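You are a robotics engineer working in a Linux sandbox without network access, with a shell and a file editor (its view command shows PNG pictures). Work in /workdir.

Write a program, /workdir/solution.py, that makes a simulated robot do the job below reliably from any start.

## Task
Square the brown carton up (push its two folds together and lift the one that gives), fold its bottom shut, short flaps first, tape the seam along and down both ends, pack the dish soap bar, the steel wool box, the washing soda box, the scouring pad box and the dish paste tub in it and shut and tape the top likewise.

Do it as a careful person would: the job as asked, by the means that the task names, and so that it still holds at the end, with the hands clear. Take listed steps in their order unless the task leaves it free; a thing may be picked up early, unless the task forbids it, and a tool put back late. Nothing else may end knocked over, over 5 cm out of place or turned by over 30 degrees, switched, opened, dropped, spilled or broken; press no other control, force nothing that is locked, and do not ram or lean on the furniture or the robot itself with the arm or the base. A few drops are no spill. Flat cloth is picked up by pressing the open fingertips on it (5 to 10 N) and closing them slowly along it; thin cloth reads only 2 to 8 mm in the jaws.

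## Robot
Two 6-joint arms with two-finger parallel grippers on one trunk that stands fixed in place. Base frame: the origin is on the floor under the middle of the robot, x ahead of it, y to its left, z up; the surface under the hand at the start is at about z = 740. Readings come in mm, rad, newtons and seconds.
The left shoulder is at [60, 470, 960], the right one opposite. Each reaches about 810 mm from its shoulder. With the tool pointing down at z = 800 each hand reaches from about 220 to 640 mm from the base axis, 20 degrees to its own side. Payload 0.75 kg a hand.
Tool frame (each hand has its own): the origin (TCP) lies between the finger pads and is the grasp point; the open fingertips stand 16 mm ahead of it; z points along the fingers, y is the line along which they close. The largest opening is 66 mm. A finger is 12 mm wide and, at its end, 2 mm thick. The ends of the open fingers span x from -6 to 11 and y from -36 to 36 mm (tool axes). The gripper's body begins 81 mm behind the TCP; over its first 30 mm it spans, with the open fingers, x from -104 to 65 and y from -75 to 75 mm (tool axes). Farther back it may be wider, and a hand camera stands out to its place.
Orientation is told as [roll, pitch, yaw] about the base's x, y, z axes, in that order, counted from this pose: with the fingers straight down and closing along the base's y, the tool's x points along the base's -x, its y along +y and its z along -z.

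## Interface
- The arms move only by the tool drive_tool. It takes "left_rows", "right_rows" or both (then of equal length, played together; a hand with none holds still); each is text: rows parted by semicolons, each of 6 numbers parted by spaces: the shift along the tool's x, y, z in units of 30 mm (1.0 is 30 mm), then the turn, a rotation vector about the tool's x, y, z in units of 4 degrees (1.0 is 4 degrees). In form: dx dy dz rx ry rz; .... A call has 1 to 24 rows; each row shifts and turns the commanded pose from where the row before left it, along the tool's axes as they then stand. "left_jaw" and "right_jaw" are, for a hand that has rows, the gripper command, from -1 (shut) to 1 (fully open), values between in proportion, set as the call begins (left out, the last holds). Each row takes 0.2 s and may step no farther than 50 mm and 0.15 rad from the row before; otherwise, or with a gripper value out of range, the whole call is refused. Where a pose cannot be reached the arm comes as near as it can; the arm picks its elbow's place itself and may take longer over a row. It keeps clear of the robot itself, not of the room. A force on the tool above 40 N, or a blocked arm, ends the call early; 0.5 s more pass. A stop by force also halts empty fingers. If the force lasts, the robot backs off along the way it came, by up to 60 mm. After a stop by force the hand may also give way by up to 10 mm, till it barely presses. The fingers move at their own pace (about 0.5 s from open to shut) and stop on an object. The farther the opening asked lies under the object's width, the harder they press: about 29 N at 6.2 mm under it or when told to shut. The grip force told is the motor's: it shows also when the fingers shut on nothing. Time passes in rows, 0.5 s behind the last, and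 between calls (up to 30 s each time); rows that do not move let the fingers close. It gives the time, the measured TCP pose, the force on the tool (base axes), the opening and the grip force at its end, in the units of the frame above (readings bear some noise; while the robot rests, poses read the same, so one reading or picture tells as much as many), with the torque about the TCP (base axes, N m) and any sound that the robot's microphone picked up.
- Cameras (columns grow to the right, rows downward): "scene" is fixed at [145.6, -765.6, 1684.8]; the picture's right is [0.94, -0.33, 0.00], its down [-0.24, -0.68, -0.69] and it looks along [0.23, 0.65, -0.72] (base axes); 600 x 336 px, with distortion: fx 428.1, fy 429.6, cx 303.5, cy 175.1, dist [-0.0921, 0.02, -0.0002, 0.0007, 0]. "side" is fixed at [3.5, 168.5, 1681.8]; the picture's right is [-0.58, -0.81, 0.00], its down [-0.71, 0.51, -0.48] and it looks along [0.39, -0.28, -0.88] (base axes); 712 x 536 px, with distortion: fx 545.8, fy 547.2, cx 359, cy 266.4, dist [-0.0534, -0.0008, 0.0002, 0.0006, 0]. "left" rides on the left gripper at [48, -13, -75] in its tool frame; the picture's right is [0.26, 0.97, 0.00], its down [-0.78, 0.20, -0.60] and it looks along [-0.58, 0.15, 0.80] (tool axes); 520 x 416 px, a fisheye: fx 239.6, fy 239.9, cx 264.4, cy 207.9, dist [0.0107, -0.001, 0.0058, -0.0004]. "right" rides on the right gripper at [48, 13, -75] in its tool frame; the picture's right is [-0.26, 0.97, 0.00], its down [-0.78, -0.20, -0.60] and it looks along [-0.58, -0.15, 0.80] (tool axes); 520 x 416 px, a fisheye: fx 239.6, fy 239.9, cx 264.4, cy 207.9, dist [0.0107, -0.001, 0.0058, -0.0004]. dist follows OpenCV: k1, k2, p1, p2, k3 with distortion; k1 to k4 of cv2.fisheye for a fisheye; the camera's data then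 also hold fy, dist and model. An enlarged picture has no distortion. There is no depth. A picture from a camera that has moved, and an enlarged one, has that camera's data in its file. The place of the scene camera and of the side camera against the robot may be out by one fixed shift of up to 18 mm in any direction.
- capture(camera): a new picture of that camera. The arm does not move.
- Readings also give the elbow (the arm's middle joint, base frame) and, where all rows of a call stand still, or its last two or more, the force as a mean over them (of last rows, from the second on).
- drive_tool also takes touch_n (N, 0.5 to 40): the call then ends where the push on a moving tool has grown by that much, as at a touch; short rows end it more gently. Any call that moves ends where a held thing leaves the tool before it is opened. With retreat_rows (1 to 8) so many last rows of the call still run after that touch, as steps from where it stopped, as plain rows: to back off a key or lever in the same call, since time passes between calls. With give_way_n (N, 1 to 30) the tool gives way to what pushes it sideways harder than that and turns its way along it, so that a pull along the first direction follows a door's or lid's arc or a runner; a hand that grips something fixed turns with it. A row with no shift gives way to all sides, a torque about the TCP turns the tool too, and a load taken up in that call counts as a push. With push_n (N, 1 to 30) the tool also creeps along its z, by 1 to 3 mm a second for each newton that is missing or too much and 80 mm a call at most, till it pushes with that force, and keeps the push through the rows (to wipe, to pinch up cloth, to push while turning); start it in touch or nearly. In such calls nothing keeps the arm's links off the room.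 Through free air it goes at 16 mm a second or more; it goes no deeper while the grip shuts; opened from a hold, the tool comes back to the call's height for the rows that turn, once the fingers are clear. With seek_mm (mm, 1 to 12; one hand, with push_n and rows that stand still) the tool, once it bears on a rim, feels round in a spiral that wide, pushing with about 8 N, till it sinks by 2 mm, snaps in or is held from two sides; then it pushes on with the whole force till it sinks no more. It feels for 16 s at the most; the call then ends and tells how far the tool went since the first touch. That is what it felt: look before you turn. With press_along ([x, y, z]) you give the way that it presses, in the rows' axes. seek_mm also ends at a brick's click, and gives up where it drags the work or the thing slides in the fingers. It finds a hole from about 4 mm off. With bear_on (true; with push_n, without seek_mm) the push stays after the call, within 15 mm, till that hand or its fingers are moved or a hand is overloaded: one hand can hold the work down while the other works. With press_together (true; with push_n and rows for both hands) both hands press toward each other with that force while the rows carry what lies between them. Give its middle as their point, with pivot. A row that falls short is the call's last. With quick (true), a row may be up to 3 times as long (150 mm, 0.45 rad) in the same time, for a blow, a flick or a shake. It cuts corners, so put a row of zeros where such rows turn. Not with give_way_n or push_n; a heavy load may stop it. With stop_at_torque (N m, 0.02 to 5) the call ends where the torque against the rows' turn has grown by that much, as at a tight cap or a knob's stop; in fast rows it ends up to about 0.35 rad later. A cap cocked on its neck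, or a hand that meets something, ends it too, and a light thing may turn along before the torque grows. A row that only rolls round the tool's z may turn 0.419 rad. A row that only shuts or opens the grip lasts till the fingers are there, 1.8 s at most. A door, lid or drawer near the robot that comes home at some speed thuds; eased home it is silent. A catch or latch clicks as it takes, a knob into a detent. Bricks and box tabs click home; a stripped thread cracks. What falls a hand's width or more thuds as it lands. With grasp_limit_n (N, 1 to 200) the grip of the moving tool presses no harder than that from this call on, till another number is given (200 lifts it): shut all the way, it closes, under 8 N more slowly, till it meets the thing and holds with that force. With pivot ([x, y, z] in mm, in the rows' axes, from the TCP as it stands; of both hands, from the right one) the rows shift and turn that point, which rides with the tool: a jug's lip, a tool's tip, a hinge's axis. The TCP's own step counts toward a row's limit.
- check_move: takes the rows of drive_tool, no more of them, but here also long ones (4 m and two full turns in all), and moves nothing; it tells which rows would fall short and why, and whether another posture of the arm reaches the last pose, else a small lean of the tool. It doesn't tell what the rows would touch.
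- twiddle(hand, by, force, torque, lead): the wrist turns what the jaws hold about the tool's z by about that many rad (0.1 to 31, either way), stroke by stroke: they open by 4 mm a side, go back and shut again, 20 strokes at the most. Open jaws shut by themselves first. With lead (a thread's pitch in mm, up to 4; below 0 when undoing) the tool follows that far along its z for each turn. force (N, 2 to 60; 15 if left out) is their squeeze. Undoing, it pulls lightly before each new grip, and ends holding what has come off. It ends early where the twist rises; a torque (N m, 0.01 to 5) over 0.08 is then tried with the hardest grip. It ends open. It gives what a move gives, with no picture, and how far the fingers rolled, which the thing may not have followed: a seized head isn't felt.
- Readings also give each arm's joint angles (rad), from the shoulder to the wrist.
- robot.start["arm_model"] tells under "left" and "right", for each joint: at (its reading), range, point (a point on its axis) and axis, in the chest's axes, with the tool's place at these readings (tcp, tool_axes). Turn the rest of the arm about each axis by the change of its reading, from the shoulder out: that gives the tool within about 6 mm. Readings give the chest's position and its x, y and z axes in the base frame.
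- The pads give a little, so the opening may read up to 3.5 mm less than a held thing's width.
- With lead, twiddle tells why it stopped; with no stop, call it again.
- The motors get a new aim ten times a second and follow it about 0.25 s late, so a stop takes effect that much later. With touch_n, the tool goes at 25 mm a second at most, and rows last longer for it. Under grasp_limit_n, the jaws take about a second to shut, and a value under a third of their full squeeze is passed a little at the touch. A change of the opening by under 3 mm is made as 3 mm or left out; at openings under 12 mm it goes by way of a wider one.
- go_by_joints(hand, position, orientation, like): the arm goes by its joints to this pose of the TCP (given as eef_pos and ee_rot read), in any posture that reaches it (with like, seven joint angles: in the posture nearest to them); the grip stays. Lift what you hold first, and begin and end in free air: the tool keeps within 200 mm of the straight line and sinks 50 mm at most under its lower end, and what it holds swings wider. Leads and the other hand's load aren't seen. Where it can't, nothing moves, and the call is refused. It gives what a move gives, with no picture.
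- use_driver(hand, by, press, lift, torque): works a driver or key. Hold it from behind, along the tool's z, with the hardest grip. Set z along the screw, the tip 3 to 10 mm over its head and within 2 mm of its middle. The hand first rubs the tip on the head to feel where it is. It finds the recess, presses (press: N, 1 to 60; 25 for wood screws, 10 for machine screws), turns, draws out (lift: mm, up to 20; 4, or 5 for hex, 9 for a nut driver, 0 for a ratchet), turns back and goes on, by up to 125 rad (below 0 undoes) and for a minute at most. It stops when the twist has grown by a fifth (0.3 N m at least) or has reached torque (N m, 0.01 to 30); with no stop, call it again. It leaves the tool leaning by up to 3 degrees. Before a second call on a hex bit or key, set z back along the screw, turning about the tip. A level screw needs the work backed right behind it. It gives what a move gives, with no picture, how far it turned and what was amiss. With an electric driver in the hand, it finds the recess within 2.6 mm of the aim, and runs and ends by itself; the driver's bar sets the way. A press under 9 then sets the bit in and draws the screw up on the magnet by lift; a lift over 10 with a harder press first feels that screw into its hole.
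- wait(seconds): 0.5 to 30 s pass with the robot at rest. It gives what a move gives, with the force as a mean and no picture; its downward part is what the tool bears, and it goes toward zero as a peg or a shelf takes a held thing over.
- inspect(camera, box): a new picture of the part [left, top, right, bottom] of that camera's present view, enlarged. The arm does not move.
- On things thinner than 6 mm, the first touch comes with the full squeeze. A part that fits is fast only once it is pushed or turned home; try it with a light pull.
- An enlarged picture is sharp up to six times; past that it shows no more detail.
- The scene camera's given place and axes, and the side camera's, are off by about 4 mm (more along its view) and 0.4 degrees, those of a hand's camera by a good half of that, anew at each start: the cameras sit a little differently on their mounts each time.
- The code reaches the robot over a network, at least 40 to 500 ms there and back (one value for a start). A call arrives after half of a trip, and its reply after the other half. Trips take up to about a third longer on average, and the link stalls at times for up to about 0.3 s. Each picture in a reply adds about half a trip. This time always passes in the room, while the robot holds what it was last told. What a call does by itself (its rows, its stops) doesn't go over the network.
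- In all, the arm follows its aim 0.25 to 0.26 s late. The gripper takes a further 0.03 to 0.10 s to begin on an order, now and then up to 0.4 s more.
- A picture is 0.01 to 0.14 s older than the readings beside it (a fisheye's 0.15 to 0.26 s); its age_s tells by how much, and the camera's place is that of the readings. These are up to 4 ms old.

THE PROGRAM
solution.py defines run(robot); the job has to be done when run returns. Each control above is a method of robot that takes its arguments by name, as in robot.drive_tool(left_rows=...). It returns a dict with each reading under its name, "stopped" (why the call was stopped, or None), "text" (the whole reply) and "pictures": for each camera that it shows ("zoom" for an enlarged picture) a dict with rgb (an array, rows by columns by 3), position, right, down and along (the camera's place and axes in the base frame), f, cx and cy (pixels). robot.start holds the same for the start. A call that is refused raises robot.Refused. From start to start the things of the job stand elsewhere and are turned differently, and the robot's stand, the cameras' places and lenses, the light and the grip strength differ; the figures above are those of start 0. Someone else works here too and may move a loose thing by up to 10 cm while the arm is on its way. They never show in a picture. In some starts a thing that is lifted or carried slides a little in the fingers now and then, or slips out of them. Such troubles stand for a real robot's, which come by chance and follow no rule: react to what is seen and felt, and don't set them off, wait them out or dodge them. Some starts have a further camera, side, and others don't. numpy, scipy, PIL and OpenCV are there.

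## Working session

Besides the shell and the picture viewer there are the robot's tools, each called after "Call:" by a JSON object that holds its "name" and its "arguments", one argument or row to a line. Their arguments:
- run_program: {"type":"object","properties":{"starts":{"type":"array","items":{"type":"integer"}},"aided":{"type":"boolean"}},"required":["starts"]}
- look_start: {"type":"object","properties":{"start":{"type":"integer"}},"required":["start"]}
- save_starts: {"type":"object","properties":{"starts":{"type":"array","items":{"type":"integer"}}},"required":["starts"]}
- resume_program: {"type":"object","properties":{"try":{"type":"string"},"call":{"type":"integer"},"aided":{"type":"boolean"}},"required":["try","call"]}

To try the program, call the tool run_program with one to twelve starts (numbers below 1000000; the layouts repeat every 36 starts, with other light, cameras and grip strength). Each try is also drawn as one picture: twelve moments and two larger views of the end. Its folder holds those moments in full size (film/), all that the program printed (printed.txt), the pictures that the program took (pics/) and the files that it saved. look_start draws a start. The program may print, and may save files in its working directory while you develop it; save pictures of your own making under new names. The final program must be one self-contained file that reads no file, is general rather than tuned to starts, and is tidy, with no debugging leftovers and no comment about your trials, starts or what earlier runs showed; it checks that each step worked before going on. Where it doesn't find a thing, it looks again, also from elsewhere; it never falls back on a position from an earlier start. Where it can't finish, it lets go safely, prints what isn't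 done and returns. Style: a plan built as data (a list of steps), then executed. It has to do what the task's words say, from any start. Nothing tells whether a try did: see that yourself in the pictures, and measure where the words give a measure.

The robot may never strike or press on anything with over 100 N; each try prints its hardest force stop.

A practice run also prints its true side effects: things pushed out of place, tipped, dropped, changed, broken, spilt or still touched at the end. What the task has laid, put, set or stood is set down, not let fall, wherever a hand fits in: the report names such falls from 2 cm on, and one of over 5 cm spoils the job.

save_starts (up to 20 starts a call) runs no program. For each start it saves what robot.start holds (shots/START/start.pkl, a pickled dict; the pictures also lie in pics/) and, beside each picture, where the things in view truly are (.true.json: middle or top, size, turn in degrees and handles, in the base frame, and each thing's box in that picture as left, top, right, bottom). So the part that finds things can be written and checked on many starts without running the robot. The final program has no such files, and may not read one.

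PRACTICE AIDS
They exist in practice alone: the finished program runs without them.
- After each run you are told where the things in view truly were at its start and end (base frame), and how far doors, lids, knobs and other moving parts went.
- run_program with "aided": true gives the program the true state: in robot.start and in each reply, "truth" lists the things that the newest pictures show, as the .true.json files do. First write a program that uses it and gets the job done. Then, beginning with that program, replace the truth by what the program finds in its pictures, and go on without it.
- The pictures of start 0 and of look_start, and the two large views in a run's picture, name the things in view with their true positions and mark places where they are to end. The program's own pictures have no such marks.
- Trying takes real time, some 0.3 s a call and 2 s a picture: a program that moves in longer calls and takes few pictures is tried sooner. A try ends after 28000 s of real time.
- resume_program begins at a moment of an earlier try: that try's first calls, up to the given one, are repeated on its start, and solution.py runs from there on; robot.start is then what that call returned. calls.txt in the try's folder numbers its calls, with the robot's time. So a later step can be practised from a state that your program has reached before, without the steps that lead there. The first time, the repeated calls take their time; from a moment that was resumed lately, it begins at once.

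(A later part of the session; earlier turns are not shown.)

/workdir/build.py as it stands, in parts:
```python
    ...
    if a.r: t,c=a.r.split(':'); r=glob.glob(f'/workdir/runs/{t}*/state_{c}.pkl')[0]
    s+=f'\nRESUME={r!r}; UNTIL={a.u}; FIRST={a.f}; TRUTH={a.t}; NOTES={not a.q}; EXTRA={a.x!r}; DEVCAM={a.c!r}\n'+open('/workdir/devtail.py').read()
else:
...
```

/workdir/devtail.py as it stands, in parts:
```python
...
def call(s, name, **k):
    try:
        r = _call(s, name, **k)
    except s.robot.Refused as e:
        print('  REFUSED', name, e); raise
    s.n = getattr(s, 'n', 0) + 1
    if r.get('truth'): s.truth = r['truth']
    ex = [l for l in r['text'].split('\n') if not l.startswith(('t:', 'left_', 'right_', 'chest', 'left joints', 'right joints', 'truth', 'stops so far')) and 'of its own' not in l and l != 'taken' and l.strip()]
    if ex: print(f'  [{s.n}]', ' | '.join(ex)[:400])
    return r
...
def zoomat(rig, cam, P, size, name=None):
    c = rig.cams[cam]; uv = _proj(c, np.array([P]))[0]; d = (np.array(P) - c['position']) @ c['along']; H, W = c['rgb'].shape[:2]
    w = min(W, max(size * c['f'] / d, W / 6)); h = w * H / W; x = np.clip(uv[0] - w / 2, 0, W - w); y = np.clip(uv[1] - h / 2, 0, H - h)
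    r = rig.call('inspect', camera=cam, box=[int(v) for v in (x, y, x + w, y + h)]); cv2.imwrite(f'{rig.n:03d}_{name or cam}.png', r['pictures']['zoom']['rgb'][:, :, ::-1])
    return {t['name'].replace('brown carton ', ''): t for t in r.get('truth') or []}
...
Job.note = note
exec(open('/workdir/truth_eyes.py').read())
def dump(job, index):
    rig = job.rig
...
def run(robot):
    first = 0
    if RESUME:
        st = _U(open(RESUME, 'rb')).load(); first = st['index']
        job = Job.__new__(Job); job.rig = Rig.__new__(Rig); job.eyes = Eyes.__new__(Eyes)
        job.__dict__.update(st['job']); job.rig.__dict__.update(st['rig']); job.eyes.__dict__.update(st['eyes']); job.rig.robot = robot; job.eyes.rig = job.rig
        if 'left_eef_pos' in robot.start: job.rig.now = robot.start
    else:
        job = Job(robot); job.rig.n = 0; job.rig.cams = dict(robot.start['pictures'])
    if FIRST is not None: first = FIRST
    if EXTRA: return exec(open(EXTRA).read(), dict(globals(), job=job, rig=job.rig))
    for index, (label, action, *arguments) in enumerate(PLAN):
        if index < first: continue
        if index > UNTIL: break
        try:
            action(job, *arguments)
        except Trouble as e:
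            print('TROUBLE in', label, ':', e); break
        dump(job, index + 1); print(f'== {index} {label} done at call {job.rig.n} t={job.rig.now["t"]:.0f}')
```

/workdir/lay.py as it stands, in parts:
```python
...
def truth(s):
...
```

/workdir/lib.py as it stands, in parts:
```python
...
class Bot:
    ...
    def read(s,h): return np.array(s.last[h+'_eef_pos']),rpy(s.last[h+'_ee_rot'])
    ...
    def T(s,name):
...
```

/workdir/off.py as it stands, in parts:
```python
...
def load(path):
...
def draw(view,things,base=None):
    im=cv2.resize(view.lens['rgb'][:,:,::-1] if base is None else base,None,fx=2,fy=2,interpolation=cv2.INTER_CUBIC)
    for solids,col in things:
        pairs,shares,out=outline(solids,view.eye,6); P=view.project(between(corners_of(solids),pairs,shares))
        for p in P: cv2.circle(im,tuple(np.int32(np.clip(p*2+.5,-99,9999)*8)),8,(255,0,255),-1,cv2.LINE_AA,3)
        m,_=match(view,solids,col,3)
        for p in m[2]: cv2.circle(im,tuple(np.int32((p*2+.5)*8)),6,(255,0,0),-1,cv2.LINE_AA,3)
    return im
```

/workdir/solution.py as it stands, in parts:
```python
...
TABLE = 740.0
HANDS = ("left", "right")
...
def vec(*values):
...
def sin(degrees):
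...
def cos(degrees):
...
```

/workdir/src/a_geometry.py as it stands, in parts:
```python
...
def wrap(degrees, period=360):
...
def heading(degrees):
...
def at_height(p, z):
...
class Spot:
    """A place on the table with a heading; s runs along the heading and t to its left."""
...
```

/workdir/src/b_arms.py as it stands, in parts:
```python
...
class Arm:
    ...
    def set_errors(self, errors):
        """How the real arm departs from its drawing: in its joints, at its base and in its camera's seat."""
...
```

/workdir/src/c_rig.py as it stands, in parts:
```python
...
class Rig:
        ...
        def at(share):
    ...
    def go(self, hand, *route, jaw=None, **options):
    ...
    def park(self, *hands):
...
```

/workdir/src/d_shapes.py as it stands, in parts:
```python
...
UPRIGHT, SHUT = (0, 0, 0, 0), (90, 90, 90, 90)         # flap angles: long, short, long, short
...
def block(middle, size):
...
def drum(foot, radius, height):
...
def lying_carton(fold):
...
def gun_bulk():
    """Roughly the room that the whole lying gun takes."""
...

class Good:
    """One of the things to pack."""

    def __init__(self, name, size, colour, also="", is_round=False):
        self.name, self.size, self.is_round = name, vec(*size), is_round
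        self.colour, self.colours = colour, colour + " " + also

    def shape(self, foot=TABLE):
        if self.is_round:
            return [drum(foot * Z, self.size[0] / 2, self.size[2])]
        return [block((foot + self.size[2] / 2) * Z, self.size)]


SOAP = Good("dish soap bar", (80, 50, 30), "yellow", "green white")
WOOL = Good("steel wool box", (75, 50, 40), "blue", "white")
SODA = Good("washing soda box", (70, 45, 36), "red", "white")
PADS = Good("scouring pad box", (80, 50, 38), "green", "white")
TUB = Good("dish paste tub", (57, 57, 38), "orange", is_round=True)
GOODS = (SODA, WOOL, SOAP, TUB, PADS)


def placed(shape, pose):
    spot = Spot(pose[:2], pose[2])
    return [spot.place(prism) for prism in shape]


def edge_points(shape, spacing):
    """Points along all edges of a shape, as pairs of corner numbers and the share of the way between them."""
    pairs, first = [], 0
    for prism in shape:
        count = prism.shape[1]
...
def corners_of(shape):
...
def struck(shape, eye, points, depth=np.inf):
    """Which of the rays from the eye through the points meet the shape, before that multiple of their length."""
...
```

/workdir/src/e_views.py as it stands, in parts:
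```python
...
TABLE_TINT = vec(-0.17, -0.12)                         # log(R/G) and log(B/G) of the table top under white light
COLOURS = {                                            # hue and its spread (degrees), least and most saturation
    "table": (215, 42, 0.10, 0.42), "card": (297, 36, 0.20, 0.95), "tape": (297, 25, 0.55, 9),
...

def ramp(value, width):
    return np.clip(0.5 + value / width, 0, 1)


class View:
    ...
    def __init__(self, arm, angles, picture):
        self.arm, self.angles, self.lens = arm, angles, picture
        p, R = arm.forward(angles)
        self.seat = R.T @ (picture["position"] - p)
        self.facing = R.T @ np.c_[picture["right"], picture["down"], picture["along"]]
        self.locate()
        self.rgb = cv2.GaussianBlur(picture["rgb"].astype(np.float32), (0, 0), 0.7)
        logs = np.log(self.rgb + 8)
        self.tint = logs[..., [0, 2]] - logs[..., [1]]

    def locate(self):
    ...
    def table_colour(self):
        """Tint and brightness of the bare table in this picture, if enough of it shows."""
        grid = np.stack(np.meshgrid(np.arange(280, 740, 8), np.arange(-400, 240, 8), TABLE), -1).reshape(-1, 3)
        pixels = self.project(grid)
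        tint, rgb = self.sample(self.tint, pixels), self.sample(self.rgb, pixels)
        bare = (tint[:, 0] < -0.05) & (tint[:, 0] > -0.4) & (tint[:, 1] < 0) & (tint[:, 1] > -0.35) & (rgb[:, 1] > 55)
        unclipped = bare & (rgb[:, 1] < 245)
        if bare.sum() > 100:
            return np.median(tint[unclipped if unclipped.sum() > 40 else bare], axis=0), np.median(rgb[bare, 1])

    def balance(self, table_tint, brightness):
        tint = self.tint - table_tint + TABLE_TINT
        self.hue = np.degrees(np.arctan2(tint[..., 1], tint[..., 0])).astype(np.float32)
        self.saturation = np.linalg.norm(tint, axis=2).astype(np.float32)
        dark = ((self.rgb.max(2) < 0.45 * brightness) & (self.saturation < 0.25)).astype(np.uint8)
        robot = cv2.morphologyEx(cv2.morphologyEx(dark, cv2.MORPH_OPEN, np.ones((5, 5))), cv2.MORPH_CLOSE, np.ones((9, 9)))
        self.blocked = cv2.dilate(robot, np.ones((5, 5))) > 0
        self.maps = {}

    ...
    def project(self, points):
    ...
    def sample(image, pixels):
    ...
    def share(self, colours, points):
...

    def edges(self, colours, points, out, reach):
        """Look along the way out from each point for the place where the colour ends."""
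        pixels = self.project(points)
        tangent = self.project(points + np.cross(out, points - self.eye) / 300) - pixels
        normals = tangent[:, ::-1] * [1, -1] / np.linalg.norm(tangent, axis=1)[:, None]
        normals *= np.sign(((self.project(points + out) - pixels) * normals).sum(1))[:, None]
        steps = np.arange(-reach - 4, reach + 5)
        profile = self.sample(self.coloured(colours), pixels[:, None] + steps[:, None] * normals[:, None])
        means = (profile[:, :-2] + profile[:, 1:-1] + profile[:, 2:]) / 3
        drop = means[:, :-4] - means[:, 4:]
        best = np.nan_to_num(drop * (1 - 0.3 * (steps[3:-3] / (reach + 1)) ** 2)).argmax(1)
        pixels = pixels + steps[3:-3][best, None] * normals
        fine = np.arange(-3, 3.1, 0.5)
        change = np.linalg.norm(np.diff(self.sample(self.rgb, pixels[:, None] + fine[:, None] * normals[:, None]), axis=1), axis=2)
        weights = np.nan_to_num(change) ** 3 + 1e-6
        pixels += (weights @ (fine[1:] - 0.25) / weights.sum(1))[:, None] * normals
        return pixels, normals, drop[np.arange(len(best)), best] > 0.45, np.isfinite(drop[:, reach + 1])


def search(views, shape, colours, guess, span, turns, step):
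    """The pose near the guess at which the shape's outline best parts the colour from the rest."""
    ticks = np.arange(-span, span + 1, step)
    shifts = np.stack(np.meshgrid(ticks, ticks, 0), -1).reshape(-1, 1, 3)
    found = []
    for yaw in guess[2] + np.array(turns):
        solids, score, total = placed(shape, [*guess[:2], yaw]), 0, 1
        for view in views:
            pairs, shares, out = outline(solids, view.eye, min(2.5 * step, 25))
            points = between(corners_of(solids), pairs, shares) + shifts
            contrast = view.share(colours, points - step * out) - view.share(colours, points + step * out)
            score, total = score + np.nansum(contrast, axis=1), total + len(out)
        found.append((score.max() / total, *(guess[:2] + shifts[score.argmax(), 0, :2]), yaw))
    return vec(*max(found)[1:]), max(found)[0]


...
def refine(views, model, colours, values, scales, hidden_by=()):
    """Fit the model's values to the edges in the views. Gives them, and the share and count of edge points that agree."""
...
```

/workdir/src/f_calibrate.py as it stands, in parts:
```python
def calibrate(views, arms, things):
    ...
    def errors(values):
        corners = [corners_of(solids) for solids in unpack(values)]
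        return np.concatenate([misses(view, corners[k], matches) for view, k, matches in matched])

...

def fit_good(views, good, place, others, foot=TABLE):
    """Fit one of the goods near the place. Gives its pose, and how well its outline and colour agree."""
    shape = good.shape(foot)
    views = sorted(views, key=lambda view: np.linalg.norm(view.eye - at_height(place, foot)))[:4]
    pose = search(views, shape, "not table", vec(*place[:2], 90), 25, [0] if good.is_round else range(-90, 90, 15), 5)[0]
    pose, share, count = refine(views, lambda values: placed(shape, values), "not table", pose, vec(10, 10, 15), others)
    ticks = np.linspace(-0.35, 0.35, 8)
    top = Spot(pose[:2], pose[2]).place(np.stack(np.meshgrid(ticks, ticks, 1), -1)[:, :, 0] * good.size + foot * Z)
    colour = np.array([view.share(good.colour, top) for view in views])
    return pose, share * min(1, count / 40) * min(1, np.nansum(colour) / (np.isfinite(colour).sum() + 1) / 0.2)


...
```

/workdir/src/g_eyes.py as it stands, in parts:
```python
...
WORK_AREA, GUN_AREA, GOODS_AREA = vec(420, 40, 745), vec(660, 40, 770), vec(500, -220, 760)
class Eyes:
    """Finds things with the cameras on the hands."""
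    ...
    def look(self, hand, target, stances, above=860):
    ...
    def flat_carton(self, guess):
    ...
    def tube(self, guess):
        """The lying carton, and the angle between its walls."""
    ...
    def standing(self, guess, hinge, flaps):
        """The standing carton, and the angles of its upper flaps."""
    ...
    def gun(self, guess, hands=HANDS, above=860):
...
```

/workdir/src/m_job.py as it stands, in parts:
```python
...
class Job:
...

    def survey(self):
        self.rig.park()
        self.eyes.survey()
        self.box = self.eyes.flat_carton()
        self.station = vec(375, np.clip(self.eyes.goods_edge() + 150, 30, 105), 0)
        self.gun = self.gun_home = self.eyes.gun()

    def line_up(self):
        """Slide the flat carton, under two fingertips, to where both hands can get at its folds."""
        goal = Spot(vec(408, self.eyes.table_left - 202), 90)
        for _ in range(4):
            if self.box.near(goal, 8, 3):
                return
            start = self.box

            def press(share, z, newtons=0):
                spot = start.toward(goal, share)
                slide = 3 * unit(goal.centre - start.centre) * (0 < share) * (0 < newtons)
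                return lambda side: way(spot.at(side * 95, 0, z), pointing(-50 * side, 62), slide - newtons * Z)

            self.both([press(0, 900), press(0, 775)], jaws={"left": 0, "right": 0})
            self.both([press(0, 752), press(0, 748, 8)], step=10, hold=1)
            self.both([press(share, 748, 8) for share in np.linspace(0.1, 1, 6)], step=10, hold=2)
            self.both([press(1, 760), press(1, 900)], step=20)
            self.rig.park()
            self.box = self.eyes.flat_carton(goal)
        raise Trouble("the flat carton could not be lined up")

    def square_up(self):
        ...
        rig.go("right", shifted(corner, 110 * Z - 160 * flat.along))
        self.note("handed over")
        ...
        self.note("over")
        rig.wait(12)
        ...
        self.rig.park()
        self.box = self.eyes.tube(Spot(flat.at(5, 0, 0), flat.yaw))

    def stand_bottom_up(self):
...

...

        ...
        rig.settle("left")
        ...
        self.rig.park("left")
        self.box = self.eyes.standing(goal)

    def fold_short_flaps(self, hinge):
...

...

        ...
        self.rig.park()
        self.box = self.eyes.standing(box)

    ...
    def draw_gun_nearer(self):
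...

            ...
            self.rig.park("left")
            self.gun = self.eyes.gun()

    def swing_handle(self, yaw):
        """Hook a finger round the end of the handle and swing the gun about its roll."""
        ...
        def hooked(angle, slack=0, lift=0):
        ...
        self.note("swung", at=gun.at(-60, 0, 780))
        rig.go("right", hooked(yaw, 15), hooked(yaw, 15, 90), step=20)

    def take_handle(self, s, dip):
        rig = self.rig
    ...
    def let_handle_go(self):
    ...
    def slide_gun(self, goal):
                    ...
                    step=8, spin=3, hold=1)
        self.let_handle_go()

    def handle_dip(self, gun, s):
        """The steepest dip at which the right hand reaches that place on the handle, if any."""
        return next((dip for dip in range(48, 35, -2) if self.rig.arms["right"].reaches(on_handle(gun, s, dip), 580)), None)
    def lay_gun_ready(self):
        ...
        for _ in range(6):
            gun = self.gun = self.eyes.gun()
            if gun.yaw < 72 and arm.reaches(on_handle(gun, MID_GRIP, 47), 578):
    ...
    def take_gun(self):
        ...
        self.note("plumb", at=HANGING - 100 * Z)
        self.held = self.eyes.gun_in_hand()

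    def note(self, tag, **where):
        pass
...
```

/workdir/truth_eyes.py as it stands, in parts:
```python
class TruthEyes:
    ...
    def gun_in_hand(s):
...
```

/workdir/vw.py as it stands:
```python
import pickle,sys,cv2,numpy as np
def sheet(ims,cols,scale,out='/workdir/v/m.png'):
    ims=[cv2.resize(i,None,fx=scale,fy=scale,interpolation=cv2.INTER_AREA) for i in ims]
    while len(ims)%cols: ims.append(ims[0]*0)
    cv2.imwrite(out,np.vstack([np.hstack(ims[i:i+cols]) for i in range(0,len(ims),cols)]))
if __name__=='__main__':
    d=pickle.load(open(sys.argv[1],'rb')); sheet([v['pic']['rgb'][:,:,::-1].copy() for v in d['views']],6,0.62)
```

View /workdir/v/m.png

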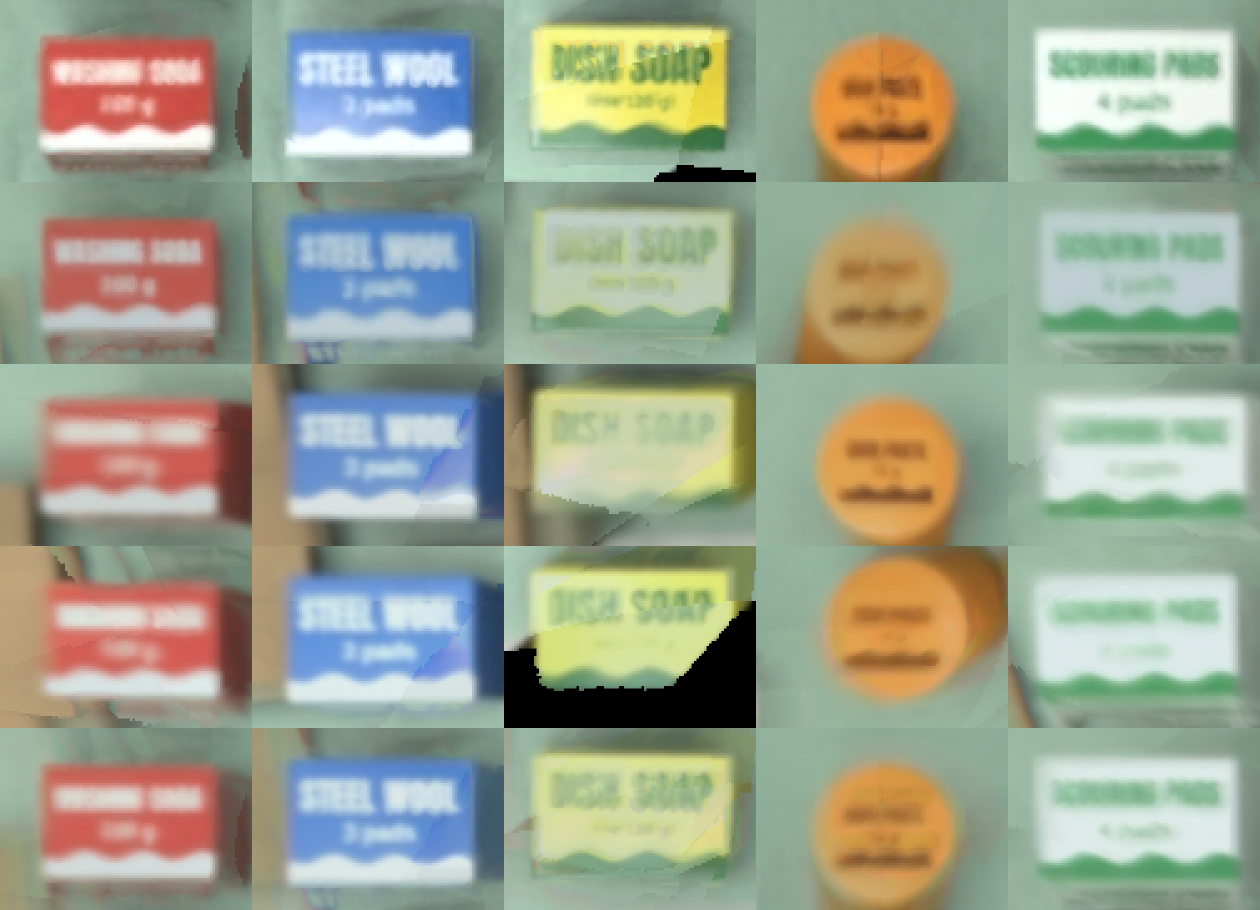

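```bash
cd /workdir && python3 - <<'EOF'
s=open('src/d_shapes.py').read()
a=s.index('class Good:'); b=s.index('def placed(')
s=s[:a]+'''class Good:
    """One of the things to pack: its size, and the colours of its label's ground and ink."""

    def __init__(self, name, size, ground, ink, is_round=False):
        self.name, self.size, self.is_round = name, vec(*size), is_round
        self.ground, self.ink = vec(*ground), vec(*ink)

    def shape(self, foot=TABLE):
        if self.is_round:
            return [drum(foot * Z, self.size[0] / 2, self.size[2])]
        return [block((foot + self.size[2] / 2) * Z, self.size)]

    def label(self, s, t):
        """How far these points of its top lie outside the rim, and their colour: a line of text and a band."""
        half = self.size / 2
        outside = np.hypot(s, t) - half[0] if self.is_round else np.maximum(abs(s) - half[0], abs(t) - half[1])
        inked = np.where(t < -0.6 * half[1], 1, 0.65 * (abs(t / half[1] - 0.42) < 0.24) * (abs(s) < 0.86 * half[0]))
        return outside, self.ground + inked[..., None] * (self.ink - self.ground)


WHITE, GREEN, ORANGE = (220, 228, 226), (88, 155, 102), (228, 145, 60)
SOAP = Good("dish soap bar", (80, 50, 30), (225, 228, 105), GREEN)
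WOOL = Good("steel wool box", (75, 50, 40), (90, 140, 215), WHITE)
SODA = Good("washing soda box", (70, 45, 36), (205, 85, 75), WHITE)
PADS = Good("scouring pad box", (80, 50, 38), WHITE, GREEN)
TUB = Good("dish paste tub", (57, 57, 38), ORANGE, ORANGE, is_round=True)
GOODS = (SODA, WOOL, SOAP, TUB, PADS)


'''+s[b:]
open('src/d_shapes.py','w').write(s)
s=open('src/e_views.py').read()
a=s.index('COLOURS = {'); b=s.index('def ramp')
s=s[:a]+'''TABLE_COLOUR = vec(150, 180, 160)
COLOURS = {                                            # hue and its spread (degrees), least and most saturation
    "table": (215, 42, 0.10, 0.42), "card": (297, 36, 0.20, 0.95), "tape": (297, 25, 0.55, 9), "red": (353, 24, 0.42, 9),
}


def shades(rgb):
    """Colours as two tints and a brightness, on a scale of logarithms."""
    logs = np.log(rgb + 8)
    return np.stack([logs[..., 0] - logs[..., 1], logs[..., 2] - logs[..., 1], 0.7 * logs[..., 1]], -1)


'''+s[b:]
s=s.replace('''        logs = np.log(self.rgb + 8)
        self.tint = logs[..., [0, 2]] - logs[..., [1]]
''','''        self.shades = shades(self.rgb)
''')
s=s.replace('self.sample(self.tint, pixels),','self.sample(self.shades, pixels)[:, :2],')
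s=s.replace('''        tint = self.tint - table_tint + TABLE_TINT
''','''        self.table = vec(*table_tint, 0.7 * np.log(brightness + 8))
        tint = self.shades[..., :2] - table_tint + TABLE_TINT
''')
s=s.replace('''    def edges(self''','''    def shades_at(self, points):
        """How the colours at the points differ from the table's."""
        return self.sample(self.shades, self.project(points)) - self.table + 0 * self.share("table", points)[..., None]

    def edges(self''')
open('src/e_views.py','w').write(s)
s=open('src/f_calibrate.py').read()
s=s[:s.index('def fit_good')]+'''def spot_label(views, good, middle, span, top, hidden_by=()):
    """The pose, within the span of the middle, at which the good's label best matches the views, and how well."""
    xs, ys = (np.arange(m - r - 54, m + r + 55, 2.0) for m, r in zip(middle, span))
    grid = np.stack(np.meshgrid(xs, ys, top), -1)[:, :, 0]
    layers = np.array([view.shades_at(grid) for view in views])
    for view, layer in zip(views, layers):
        layer[struck(hidden_by, view.eye, grid.reshape(-1, 3), 1.2).reshape(grid.shape[:2])] = np.nan
    image = np.ma.median(np.ma.masked_invalid(layers), axis=0).filled(0).astype(np.float32)
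    x, y = np.meshgrid(np.arange(-54, 55, 2.0), np.arange(-54, 55, 2.0))
    found = []
    for yaw in [0] if good.is_round else range(0, 360, 10):
        outside, colour = good.label(x * cos(yaw) + y * sin(yaw), y * cos(yaw) - x * sin(yaw))
        pattern = (shades(colour) - shades(TABLE_COLOUR)) * (outside < 0)[..., None]
        window = (outside < 6).astype(np.float32)
        pattern = ((pattern - 0.8 * pattern[window > 0].mean(0)) * window[..., None]).astype(np.float32)
        sums = cv2.filter2D(image, -1, window)[27:-27, 27:-27]
        mean = 0.8 * sums / window.sum()
        power = cv2.matchTemplate((image ** 2).sum(2), window, cv2.TM_CCORR) - (mean * sums).sum(2) * 1.2
        scores = (cv2.matchTemplate(image, pattern, cv2.TM_CCORR) - mean @ pattern.sum((0, 1))) / np.sqrt((power + 3) * (pattern ** 2).sum())
        row, column = np.unravel_index(scores.argmax(), scores.shape)
        found.append((scores.max(), xs[column + 27], ys[row + 27], yaw))
    return vec(*max(found)[1:]), max(found)[0]
'''
open('src/f_calibrate.py','w').write(s)
EOF
cat > /tmp/t9.py <<'EOF'
exec(open('/workdir/off.py').read())
from lay import truth
CAL=pickle.load(open('/tmp/cal.pkl','rb'))
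for s in (20,41,24,87):
    d,arms,V=load(f'runs/062_start{s}/views.pkl'); T=truth(s); T.update(d['truth'])
    for h in HANDS: arms[h].set_errors(CAL[s][0][h])
    for w in V: w.locate()
    t=T['brown carton']; yaw=t['yaw']+180; gauge=np.r_[CAL[s][1][0][:2]-(vec(*t['centre'])-70*heading(yaw))[:2],0]
    W=[w for w in V if w.tag=='items']; oth=placed([block(742*Z,vec(340,242,8))],CAL[s][1][0])+placed(gun_bulk(),CAL[s][1][1])
    for g in GOODS:
        t0=time.time(); p,sc=spot_label(W,g,(520,-220),(260,260),740+g.size[2],oth); t=T[g.name]; tp=np.r_[t['centre'][:2],t['yaw']]+gauge; e=p-tp; e[2]=0 if g.is_round else wrap(e[2],180); t1=time.time()-t0
        q,sh,n=refine(W,lambda v:placed(g.shape(),v),'not table',p,vec(3,3,5),oth); e2=q-tp; e2[2]=0 if g.is_round else wrap(e2[2],180)
        p2,sc2=spot_label(W,g,(520,-220),(260,260),740+g.size[2],oth+placed(g.shape(),p))
        print(s,g.name[-8:],e,round(float(sc),2),'2nd',round(float(sc2),2),p2,round(t1,1),'|',e2,round(sh,2),n)
EOF
python3 /tmp/t9.py
```

```text
20 soda box [-3.1 -0.8 -1. ] 0.84 2nd 0.46 [276.   0.  90.] 3.8 | [-0.7 -0.9 -1.1] 0.93 162
20 wool box [-0.1 -0.8  2. ] 0.7 2nd 0.54 [ 402. -358.  180.] 3.5 | [ 0.5 -0.5  0. ] 0.78 138
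20 soap bar [ 0.9 -0.8 -2. ] 0.73 2nd 0.44 [ 646. -334.  180.] 3.4 | [-0.7 -0.7  0.5] 0.75 80
20 aste tub [-5.1 -0.8  0. ] 0.7 2nd 0.43 [ 350. -268.    0.] 1.0 | [-1.7 -0.6  0. ] 0.75 100
20  pad box [-2.1 -0.8  1. ] 0.81 2nd 0.51 [ 260. -132.  310.] 3.4 | [-2.3 -0.8 -0.2] 0.55 126
41 soda box [-1.7 -2.2 -3. ] 0.8 2nd 0.52 [ 308. -376.   90.] 3.3 | [-1.7 -1.6 -1.6] 0.94 194
41 wool box [-1.7 -2.2 -4. ] 0.73 2nd 0.55 [ 444. -360.  180.] 3.3 | [-1.3 -1.1 -0.5] 0.83 143
41 soap bar [332.3 -57.2  72. ] 0.45 2nd 0.44 [ 466. -330.    0.] 3.1 | [333.6 -49.6  74.3] 0.37 69
41 aste tub [-0.7 -3.2  0. ] 0.55 2nd 0.26 [ 542. -264.    0.] 1.0 | [ 0.7 -3.2  0. ] 0.88 133
41  pad box [-2.7 -1.2  1. ] 0.79 2nd 0.38 [ 372. -250.  280.] 3.7 | [-3.6 -1.6 -0.1] 0.37 81
24 soda box [-4.9  1.3 -3. ] 0.68 2nd 0.41 [ 590. -268.    0.] 3.5 | [-4.2 -2.2 -0.3] 0.95 98
24 wool box [ -41.9 -238.7   15. ] 0.56 2nd 0.55 [ 378. -320.  280.] 3.5 | [ -41.9 -238.8   13.5] 0.11 6
24 soap bar [ 288.1 -171.7  -88. ] 0.45 2nd 0.43 [ 302. -284.   90.] 3.5 | [ 285.7 -165.1  -85.4] 0.28 62
24 aste tub [-8.9 -4.7  0. ] 0.74 2nd 0.34 [ 310. -150.    0.] 0.9 | [-5.8 -3.4  0. ] 0.8 134
24  pad box [-3.9 -2.7  4. ] 0.74 2nd 0.37 [702. -60. 270.] 3.4 | [-2.6 -2.6 -0.6] 0.84 158
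87 soda box [ -0.3 -13.   -2. ] 0.62 2nd 0.45 [272.   6.  90.] 3.8 | [ 0.1 -1.3 -0.4] 0.78 135
87 wool box [  11.7 -146.    85. ] 0.55 2nd 0.59 [ 398. -302.  180.] 3.4 | [  11.3 -147.2   84.8] 0.15 26
87 soap bar [0.7 1.  1. ] 0.53 2nd 0.49 [ 656. -214.    0.] 3.5 | [-1.2  0.2  0.5] 0.97 59
87 aste tub [-4.3 -3.   0. ] 0.64 2nd 0.33 [ 320. -274.    0.] 0.9 | [-1.9 -1.   0. ] 0.82 123
87  pad box [-2.3 -1.   5. ] 0.75 2nd 0.45 [ 260. -136.  310.] 3.4 | [-1.5 -1.3  0.1] 0.38 74
```

```bash
cd /workdir && cat > /tmp/t12.py <<'EOF'
exec(open('/workdir/off.py').read())
from lay import truth
CAL=pickle.load(open('/tmp/cal.pkl','rb')); D=[]
xs,ys=np.arange(206,840,3.),np.arange(-530,90,3.)
for s in (20,41,24,87):
    d,arms,V=load(f'runs/062_start{s}/views.pkl'); T=truth(s); T.update(d['truth'])
    for h in HANDS: arms[h].set_errors(CAL[s][0][h])
    for w in V: w.locate()
    t=T['brown carton']; yaw=t['yaw']+180; gauge=np.r_[CAL[s][1][0][:2]-(vec(*t['centre'])-70*heading(yaw))[:2],0]
    W=[w for w in V if w.tag=='items']; oth=placed([block(742*Z,vec(340,242,8))],CAL[s][1][0])+placed(gun_bulk(),CAL[s][1][1])
    for g in GOODS:
        grid=np.stack(np.meshgrid(xs,ys,740+g.size[2]),-1)[:,:,0]; L=np.array([w.shades_at(grid) for w in W])
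        D.append((s,g,L,np.r_[T[g.name]['centre'][:2]]+gauge[:2]))
x,y=np.meshgrid(np.arange(-54,55,3.),np.arange(-54,55,3.))
def scores(image,g,margin,k,lw):
    best=-1; wv=np.float32([1,1,lw]); image=image*wv
    for yaw in [0] if g.is_round else range(0,360,10):
        outside,colour=g.label(x*cos(yaw)+y*sin(yaw),y*cos(yaw)-x*sin(yaw)); pattern=(shades(colour)-shades(TABLE_COLOUR))*(outside<0)[...,None]*wv
        window=(outside<margin).astype(np.float32); pattern=((pattern-k*pattern[window>0].mean(0))*window[...,None]).astype(np.float32)
        sums=cv2.filter2D(image,-1,window)[18:-18,18:-18]; mean=k*sums/window.sum()
        power=cv2.matchTemplate((image**2).sum(2),window,cv2.TM_CCORR)-(mean*sums).sum(2)*(2-k)
        best=np.maximum(best,(cv2.matchTemplate(image,pattern,cv2.TM_CCORR)-mean@pattern.sum((0,1)))/np.sqrt((np.maximum(power,0)+.5)*(pattern**2).sum()))
    return best
GX,GY=np.meshgrid(xs[18:-18],ys[18:-18])
for margin,k,lw in ((0,.6,1),(0,.8,1),(0,.6,2),(0,.8,2),(3,.7,1),(3,.7,2),(0,.4,2)):
    out=[]
    for s,g,L,c in D:
        image=np.ma.median(np.ma.masked_invalid(L),axis=0).filled(0).astype(np.float32)
        S=scores(image,g,margin,k,lw); r=np.hypot(GX-c[0],GY-c[1]); out.append((S[r<7].max(),S[r>25].max()))
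    o=np.array(out).reshape(4,5,2); print(margin,k,lw,[g.name[-8:] for g in GOODS]); print(np.c_[o[...,0]*100,(o[...,0]-o[...,1])*100].astype(int))
EOF
python3 /tmp/t12.py
```

```text
0 0.6 1 ['soda box', 'wool box', 'soap bar', 'aste tub', ' pad box']
[[ 90  78  66  84  81  14   6  10  -5  16]
 [ 83  78  37  78  82   4   5 -20 -14  20]
 [ 84  76  55  76  76  13   4   7 -12  15]
 [ 89  75  65  84  81  16   0  11  -4  28]]
0 0.8 1 ['soda box', 'wool box', 'soap bar', 'aste tub', ' pad box']
[[ 88  74  58  61  81  19   7  -5 -19  16]
 [ 79  73  35  53  83   6   5 -29 -32  20]
 [ 79  71  49  50  77  13   6  -7 -30  15]
 [ 87  70  57  62  82  22   2  -4 -18  24]]
0 0.6 2 ['soda box', 'wool box', 'soap bar', 'aste tub', ' pad box']
[[ 90  75  65  75  80  18  13  13 -13  15]
 [ 82  76  49  71  81   5  11   0 -19  19]
 [ 82  73  57  69  76  11   6  11 -17  19]
 [ 88  72  66  78  81  18   2  14 -11  20]]
0 0.8 2 ['soda box', 'wool box', 'soap bar', 'aste tub', ' pad box']
[[ 88  74  59  50  80  22  10  -1 -30  12]
 [ 78  72  50  46  81   6   9 -10 -35  20]
 [ 78  71  54  43  76  12   8  -6 -36  19]
 [ 87  70  61  54  81  22   3   2 -27  18]]
3 0.7 1 ['soda box', 'wool box', 'soap bar', 'aste tub', ' pad box']
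[[ 88  74  68  72  80  26  14  20  12  16]
 [ 77  73  29  60  81  16  12 -19   1  21]
 [ 73  61  28  69  74  15  -1 -14  15  18]
 [ 77  61  55  69  79  15  -1   6   9  28]]
3 0.7 2 ['soda box', 'wool box', 'soap bar', 'aste tub', ' pad box']
[[ 85  67  66  62  79  27  12  19   5  16]
 [ 74  68  40  55  80  13  11  -5   0  20]
 [ 70  56  36  63  73  10  -2 -11  10  25]
 [ 75  58  56  61  77  16  -2  11   3  20]]
0 0.4 2 ['soda box', 'wool box', 'soap bar', 'aste tub', ' pad box']
[[92 77 72 86 81 13 13 15 -5 14]
 [86 80 49 82 81  4 12  7 -9 18]
 [86 77 61 82 76 10  5 23 -6 20]
 [90 75 71 88 81 14  0 14 -3 22]]
```

```bash
cd /workdir && python3 - <<'EOF'
s=open('src/f_calibrate.py').read()
s=s[:s.index('def spot_label')]+'''def label_match(image, good, yaw):
    """How well the good's label, turned so, matches at each place of a top view with pixels of 3 mm."""
    x, y = np.meshgrid(np.arange(-51, 52, 3.0), np.arange(-51, 52, 3.0))
    outside, colour = good.label(x * cos(yaw) + y * sin(yaw), y * cos(yaw) - x * sin(yaw))
    window = (outside < 4 * good.is_round).astype(np.float32)
    pattern = (shades(colour) - shades(TABLE_COLOUR)) * (outside < 0)[..., None]
    pattern = ((pattern - pattern[window > 0].mean(0) / 2) * window[..., None]).astype(np.float32)
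    sums = cv2.filter2D(image, -1, window)[17:-17, 17:-17]
    level = sums / window.sum() / 2
    power = cv2.matchTemplate((image ** 2).sum(2), window, cv2.TM_CCORR) - 1.5 * (level * sums).sum(2)
    product = cv2.matchTemplate(image, pattern, cv2.TM_CCORR) - level @ pattern.sum((0, 1))
    return product / np.sqrt((abs(power) + 0.5) * (pattern ** 2).sum())


def spot_good(views, good, middle, span, others, foot=TABLE):
    """The pose within the span of the middle at which the good's label and outline fit best, and how well (0 to 1)."""
    xs, ys = (np.arange(m - span - 51, m + span + 52, 3.0) for m in middle[:2])
    grid = np.stack(np.meshgrid(xs, ys, foot + good.size[2]), -1)[:, :, 0]
    layers = np.array([view.shades_at(grid) for view in views])
    for view, layer in zip(views, layers):
        layer[struck(others, view.eye, grid.reshape(-1, 3), 1.2).reshape(grid.shape[:2])] = np.nan
    image = np.ma.median(np.ma.masked_invalid(layers), axis=0).filled(0).astype(np.float32)
    scores = np.array([label_match(image, good, yaw) for yaw in range(0, 10 if good.is_round else 360, 10)])
    fits, grid = [], grid[17:-17, 17:-17]
    for _ in range(4):
        turned, row, column = np.unravel_index(scores.argmax(), scores.shape)
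        place = grid[row, column]
        nearest = sorted(views, key=lambda view: np.linalg.norm(view.eye - place))[:4]
        pose, share, count = refine(nearest, lambda values: placed(good.shape(foot), values), "not table",
                                    vec(*place[:2], 10 * turned), vec(4, 4, 6), others)
        fits.append((0.6 * scores.max() + 0.4 * share * min(1, count / 40), *pose))
        scores[:, np.linalg.norm(grid - place, axis=2) < 25] = -1
    return vec(*max(fits)[1:]), max(fits)[0]
'''
open('src/f_calibrate.py','w').write(s)
s=open('src/e_views.py').read()
s=s.replace('0.7 * logs[..., 1]','1.2 * logs[..., 1]').replace('0.7 * np.log(brightness','1.2 * np.log(brightness')
open('src/e_views.py','w').write(s)
EOF
cat > /tmp/t9.py <<'EOF'
exec(open('/workdir/off.py').read())
from lay import truth
CAL=pickle.load(open('/tmp/cal.pkl','rb'))
for s in (20,41,24,87):
    d,arms,V=load(f'runs/062_start{s}/views.pkl'); T=truth(s); T.update(d['truth'])
    for h in HANDS: arms[h].set_errors(CAL[s][0][h])
    for w in V: w.locate()
    t=T['brown carton']; yaw=t['yaw']+180; gauge=np.r_[CAL[s][1][0][:2]-(vec(*t['centre'])-70*heading(yaw))[:2],0]
    W=[w for w in V if w.tag=='items']; oth=placed([block(742*Z,vec(340,242,8))],CAL[s][1][0])+placed(gun_bulk(),CAL[s][1][1])
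    for g in GOODS:
        t0=time.time(); p,sc=spot_good(W,g,(520,-220),260,oth); t=T[g.name]; tp=np.r_[t['centre'][:2],t['yaw']]+gauge; e=p-tp; e[2]=0 if g.is_round else wrap(e[2],180); t1=time.time()-t0
        p2,sc2=spot_good(W,g,(520,-220),260,oth+placed(g.shape(),p))
        print(s,g.name[-8:],e,round(float(sc),2),'2nd',round(float(sc2),2),p2,round(t1,1))
EOF
python3 /tmp/t9.py
```

```text
20 soda box [-0.5 -0.8 -0.9] 0.92 2nd 0.43 [ 641.6 -338.2  167.5] 1.8
20 wool box [ 0.5 -0.4 -0.1] 0.78 2nd 0.48 [ 485.6 -360.1  181.8] 1.7
20 soap bar [-0.9 -0.6  0.5] 0.7 2nd 0.5 [ 591.1 -255.5  268.7] 1.6
20 aste tub [ 2.1 -1.7  0. ] 0.77 2nd 0.37 [ 344.2 -268.3   -1.1] 0.9
20  pad box [-2.2 -0.7 -0.2] 0.71 2nd 0.37 [ 261.1 -131.   310.8] 1.7
41 soda box [-1.7 -1.6 -1.6] 0.88 2nd 0.54 [ 298.2 -374.8   90.1] 1.6
41 wool box [-1.3 -1.  -0.4] 0.8 2nd 0.5 [ 462.2 -364.   178.6] 1.7
41 soap bar [-2.6  0.  -0.2] 0.43 2nd 0.4 [ 631.5 -246.8  258.7] 1.6
41 aste tub [ 0.6 -3.1  0. ] 0.76 2nd 0.4 [ 541.4 -259.1   -2.3] 0.8
41  pad box [-3.8 -2.  -0.2] 0.64 2nd 0.43 [ 369.5 -247.8  279.5] 1.6
24 soda box [-4.1 -2.7 -0.2] 0.89 2nd 0.53 [768.6 -42.5 272.7] 1.5
24 wool box [  -7.2 -142.   -86.5] 0.46 2nd 0.74 [376.3 -85.3 264.6] 1.7
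24 soap bar [-5.5 -1.8  1.1] 0.57 2nd 0.54 [ 602.2 -102.9  244.3] 1.6
24 aste tub [-3.7 -2.6  0. ] 0.79 2nd 0.35 [775.9 -60.3   0. ] 0.8
24  pad box [-2.9 -3.1 -0.8] 0.8 2nd 0.28 [704. -45. 270.] 1.5
87 soda box [ 0.  -0.5 -0.1] 0.78 2nd 0.49 [ 787.1 -130.3  267.9] 1.8
87 wool box [  15.7 -147.5   86.1] 0.47 2nd 0.46 [ 485.7 -262.4  177.5] 1.5
87 soap bar [-1.2 -0.   0.4] 0.81 2nd 0.42 [ 581.2 -124.8  264.2] 1.6
87 aste tub [1.5 0.9 0. ] 0.82 2nd 0.27 [ 495.6 -145.1    0.8] 0.8
87  pad box [-1.3 -1.3 -0.4] 0.64 2nd 0.34 [ 269.6 -146.5  309.4] 1.6
```

```bash
cd /workdir && python3 - <<'EOF'
s=open('src/f_calibrate.py').read()
s=s.replace('grid.reshape(-1, 3), 1.2).reshape','grid.reshape(-1, 3), 1).reshape')
s=s.replace('''    for _ in range(4):
        turned,''','''    scores[:, struck(others, at_height(middle, 9999), grid.reshape(-1, 3)).reshape(grid.shape[:2])] = -1
    for _ in range(2 + span // 35):
        turned,''').replace('axis=2) < 25] = -1','axis=2) < 35] = -1')
open('src/f_calibrate.py','w').write(s)
s=open('src/d_shapes.py').read()
s=s.replace('GOODS = (SODA, WOOL, SOAP, TUB, PADS)','GOODS = (SODA, TUB, PADS, WOOL, SOAP)                  # the easiest to tell first')
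open('src/d_shapes.py','w').write(s)
s=open('/tmp/t9.py').read()
s=s.replace("        print(s,g.name","        oth+=placed(g.shape(),p); print(s,g.name"); open('/tmp/t9.py','w').write(s)

s=open('src/g_eyes.py').read()
s=s.replace('''    def note(self''','''    def goods(self, wanted, others, above=860):
        """Where the wanted goods lie, among the other solids."""
        found = {}
        for stances in (((0, 70, 300), (-40, 55, 280)), ((30, 60, 280), (-15, 50, 250))):
            views = sum((self.look("right", GOODS_AREA + x * X, stances, above) for x in (-130, 120)), [])
            for good in wanted:
                if good not in found:
                    known = [solid for other, pose in found.items() for solid in placed(other.shape(), pose)]
                    pose, score = spot_good(views, good, GOODS_AREA, 280, others + known)
                    self.note(good.name, views, pose, score)
                    if score > 0.58:
                        found[good] = pose
            if len(found) == len(wanted):
                break
        self.rig.park("right")
        return {good: Spot(pose[:2], pose[2]) for good, pose in found.items()}

    def note(self''')
open('src/g_eyes.py','w').write(s)

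s=open('src/m_job.py').read()
a=s.index('    def survey(self):'); b=s.index('    def line_up')
s=s[:a]+'''    def survey(self):
        self.rig.park()
        self.box, self.gun = self.eyes.survey()
        self.gun_home = self.gun
        self.goods = self.eyes.goods(GOODS, solids(lying_carton(2), self.box) + solids(gun_bulk(), self.gun))
        corners = corners_of([solid for good, spot in self.goods.items() for solid in solids(good.shape(), spot)])
        self.station = vec(375, np.clip(corners[corners[:, 0] < 520, 1].max(initial=-200) + 150, 30, 105), 0)

'''+s[b:]
s=s.replace('''            self.rig.park()
            self.box = self.eyes.flat_carton(goal)''','''            self.rig.park()
            self.box = self.eyes.flat_carton(goal)''')
s=s.replace('self.box = self.eyes.tube(Spot(flat.at(5, 0, 0), flat.yaw))','self.box, fold = self.eyes.tube(Spot(flat.at(5, 0, 0), flat.yaw))')
s=s.replace('self.box = self.eyes.standing(goal)','self.box, flaps = self.eyes.standing(goal, 912, UPRIGHT)')
s=s.replace('self.box = self.eyes.standing(box)','self.box, flaps = self.eyes.standing(box, hinge + 4, (0, 89, 0, 89))')
s=s.replace('''            self.gun = self.eyes.gun()

    def swing''','''            self.gun = self.eyes.gun(goal)

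    def swing''')
s=s.replace('gun = self.gun = self.eyes.gun()','gun = self.gun = self.eyes.gun(self.gun, ["right"], 1030)')
s=s.replace('''        rig.go("right", hooked(yaw, 15), hooked(yaw, 15, 90), step=20)
''','''        rig.go("right", hooked(yaw, 15), hooked(yaw, 15, 90), step=20)
        self.gun = Spot(gun.centre, yaw)
''').replace('''        self.let_handle_go()

    def handle_dip''','''        self.let_handle_go()
        self.gun = goal

    def handle_dip''')
s=s.replace('self.held = self.eyes.gun_in_hand()','pass')
open('src/m_job.py','w').write(s)
s=open('src/d_shapes.py').read()
s=s.replace('''def placed(shape, pose):
    spot = Spot(pose[:2], pose[2])
    return [spot.place(prism) for prism in shape]
''','''def solids(shape, spot):
    return [spot.place(prism) for prism in shape]


def placed(shape, pose):
    return solids(shape, Spot(pose[:2], pose[2]))
''')
open('src/d_shapes.py','w').write(s)
for f in ('src/e_views.py','src/f_calibrate.py'):
    s=open(f).read(); import re
    s=re.sub(r'\bsolids\b(?!\()','bodies',s).replace('Edge points of the bodies','Edge points of the bodies'); open(f,'w').write(s)

s=open('devtail.py').read()
s=s.replace("exec(open('/workdir/truth_eyes.py').read())\n",'''def eyenote(s, tag, views, *facts):
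    print(f'   eyes #{s.rig.n} {tag}:', *[np.round(f, 2).tolist() for f in facts])
    if SAVE:
        for v in views:
            if not hasattr(v, 'saved'): v.saved = len(VIEWS); VIEWS.append(dict(hand=v.arm.name, angles=v.angles, pic=v.lens, table=v.table, errors=v.arm.errors))
        FINDS.append((tag, s.rig.n, [v.saved for v in views], facts)); pickle.dump(dict(views=VIEWS, finds=FINDS, truth=TRUTHS, start=s.rig.begin), open('seen.pkl', 'wb'))
Eyes.note = eyenote
VIEWS, FINDS, TRUTHS, SAVE = [], [], [], True
''')
s=s.replace("    if r.get('truth'): s.truth = r['truth']\n","    if r.get('truth'): s.truth = r['truth']; TRUTHS.append((s.n, r['truth']))\n")
s=s.replace("job.rig.cams = dict(robot.start['pictures'])","job.rig.cams = dict(robot.start['pictures']); job.rig.begin = {k: v for k, v in robot.start.items() if k != 'pictures'}")
s=s.replace("""    c = rig.cams[cam];""","""    cam = cam if cam in rig.cams else 'scene'
    c = rig.cams[cam];""")
open('devtail.py','w').write(s)
EOF
sed -i 's/\bsolids,col\b/bodies,col/; s/outline(solids/outline(bodies/; s/corners_of(solids)/corners_of(bodies)/; s/match(view,solids/match(view,bodies/' off.py
python3 /tmp/t9.py; python3 build.py -u 5; grep -n "def go" -A3 src/c_rig.py
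```

```text
20 soda box [-0.5 -0.8 -0.9] 0.92 2nd 0.43 [652.  -78.7  88. ] 2.2
20 aste tub [ 2.1 -1.7  0. ] 0.77 2nd 0.38 [ 624.5 -340.9   -0.1] 1.4
20  pad box [-2.2 -0.7 -0.3] 0.73 2nd 0.37 [ 261.1 -131.   310.8] 2.5
20 wool box [ 0.5 -0.4 -0.1] 0.78 2nd 0.48 [ 485.6 -360.1  181.8] 2.5
20 soap bar [-0.9 -0.6  0.5] 0.7 2nd 0.34 [ 345.2 -297.4  270.4] 2.7
41 soda box [-1.7 -1.6 -1.6] 0.88 2nd 0.54 [ 298.2 -374.8   90.1] 2.1
41 aste tub [ 0.6 -3.1  0. ] 0.76 2nd 0.43 [ 690.3 -302.9    0.2] 1.5
41  pad box [-3.8 -1.8 -0.4] 0.64 2nd 0.42 [ 369.5 -247.8  279.5] 2.3
41 wool box [-1.3 -1.  -0.4] 0.81 2nd 0.53 [ 454.1 -479.3    1. ] 2.3
41 soap bar [-2.6  0.  -0.2] 0.43 2nd 0.18 [ 635. -108.  130.] 2.4
24 soda box [-4.1 -3.  -0.3] 0.89 2nd 0.53 [768.6 -42.5 272.7] 2.0
24 aste tub [-3.7 -2.6  0. ] 0.79 2nd 0.35 [775.9 -60.3   0. ] 1.5
24  pad box [-2.9 -3.1 -0.8] 0.8 2nd 0.39 [620.1 -71.1 237.3] 2.5
24 wool box [-3.6 -2.   0.1] 0.77 2nd 0.46 [ 372.8 -225.3  178.5] 2.4
24 soap bar [-5.5 -2.1  1.1] 0.6 2nd 0.22 [ 305.2 -137.2   97. ] 2.5
87 soda box [ 0.  -0.5 -0.1] 0.84 2nd 0.49 [ 787.1 -130.3  267.9] 2.2
87 aste tub [1.5 0.9 0. ] 0.82 2nd 0.43 [ 640.6 -216.2   -0.1] 1.5
87  pad box [-1.3 -1.3 -0.4] 0.65 2nd 0.35 [253.9 -17.6 262.7] 2.3
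87 wool box [ 0.6  0.3 -0.5] 0.79 2nd 0.49 [ 389.9 -289.   263.5] 2.5
87 soap bar [-1.2 -0.   0.4] 0.81 2nd 0.3 [ 298.3 -207.   270.4] 2.7
1324 lines
135:    def go(self, hand, *route, jaw=None, **options):
136-        return self.move(**{hand: route}, jaws=None if jaw is None else {hand: jaw}, **options)
137-
138-    def park(self, *hands):
```

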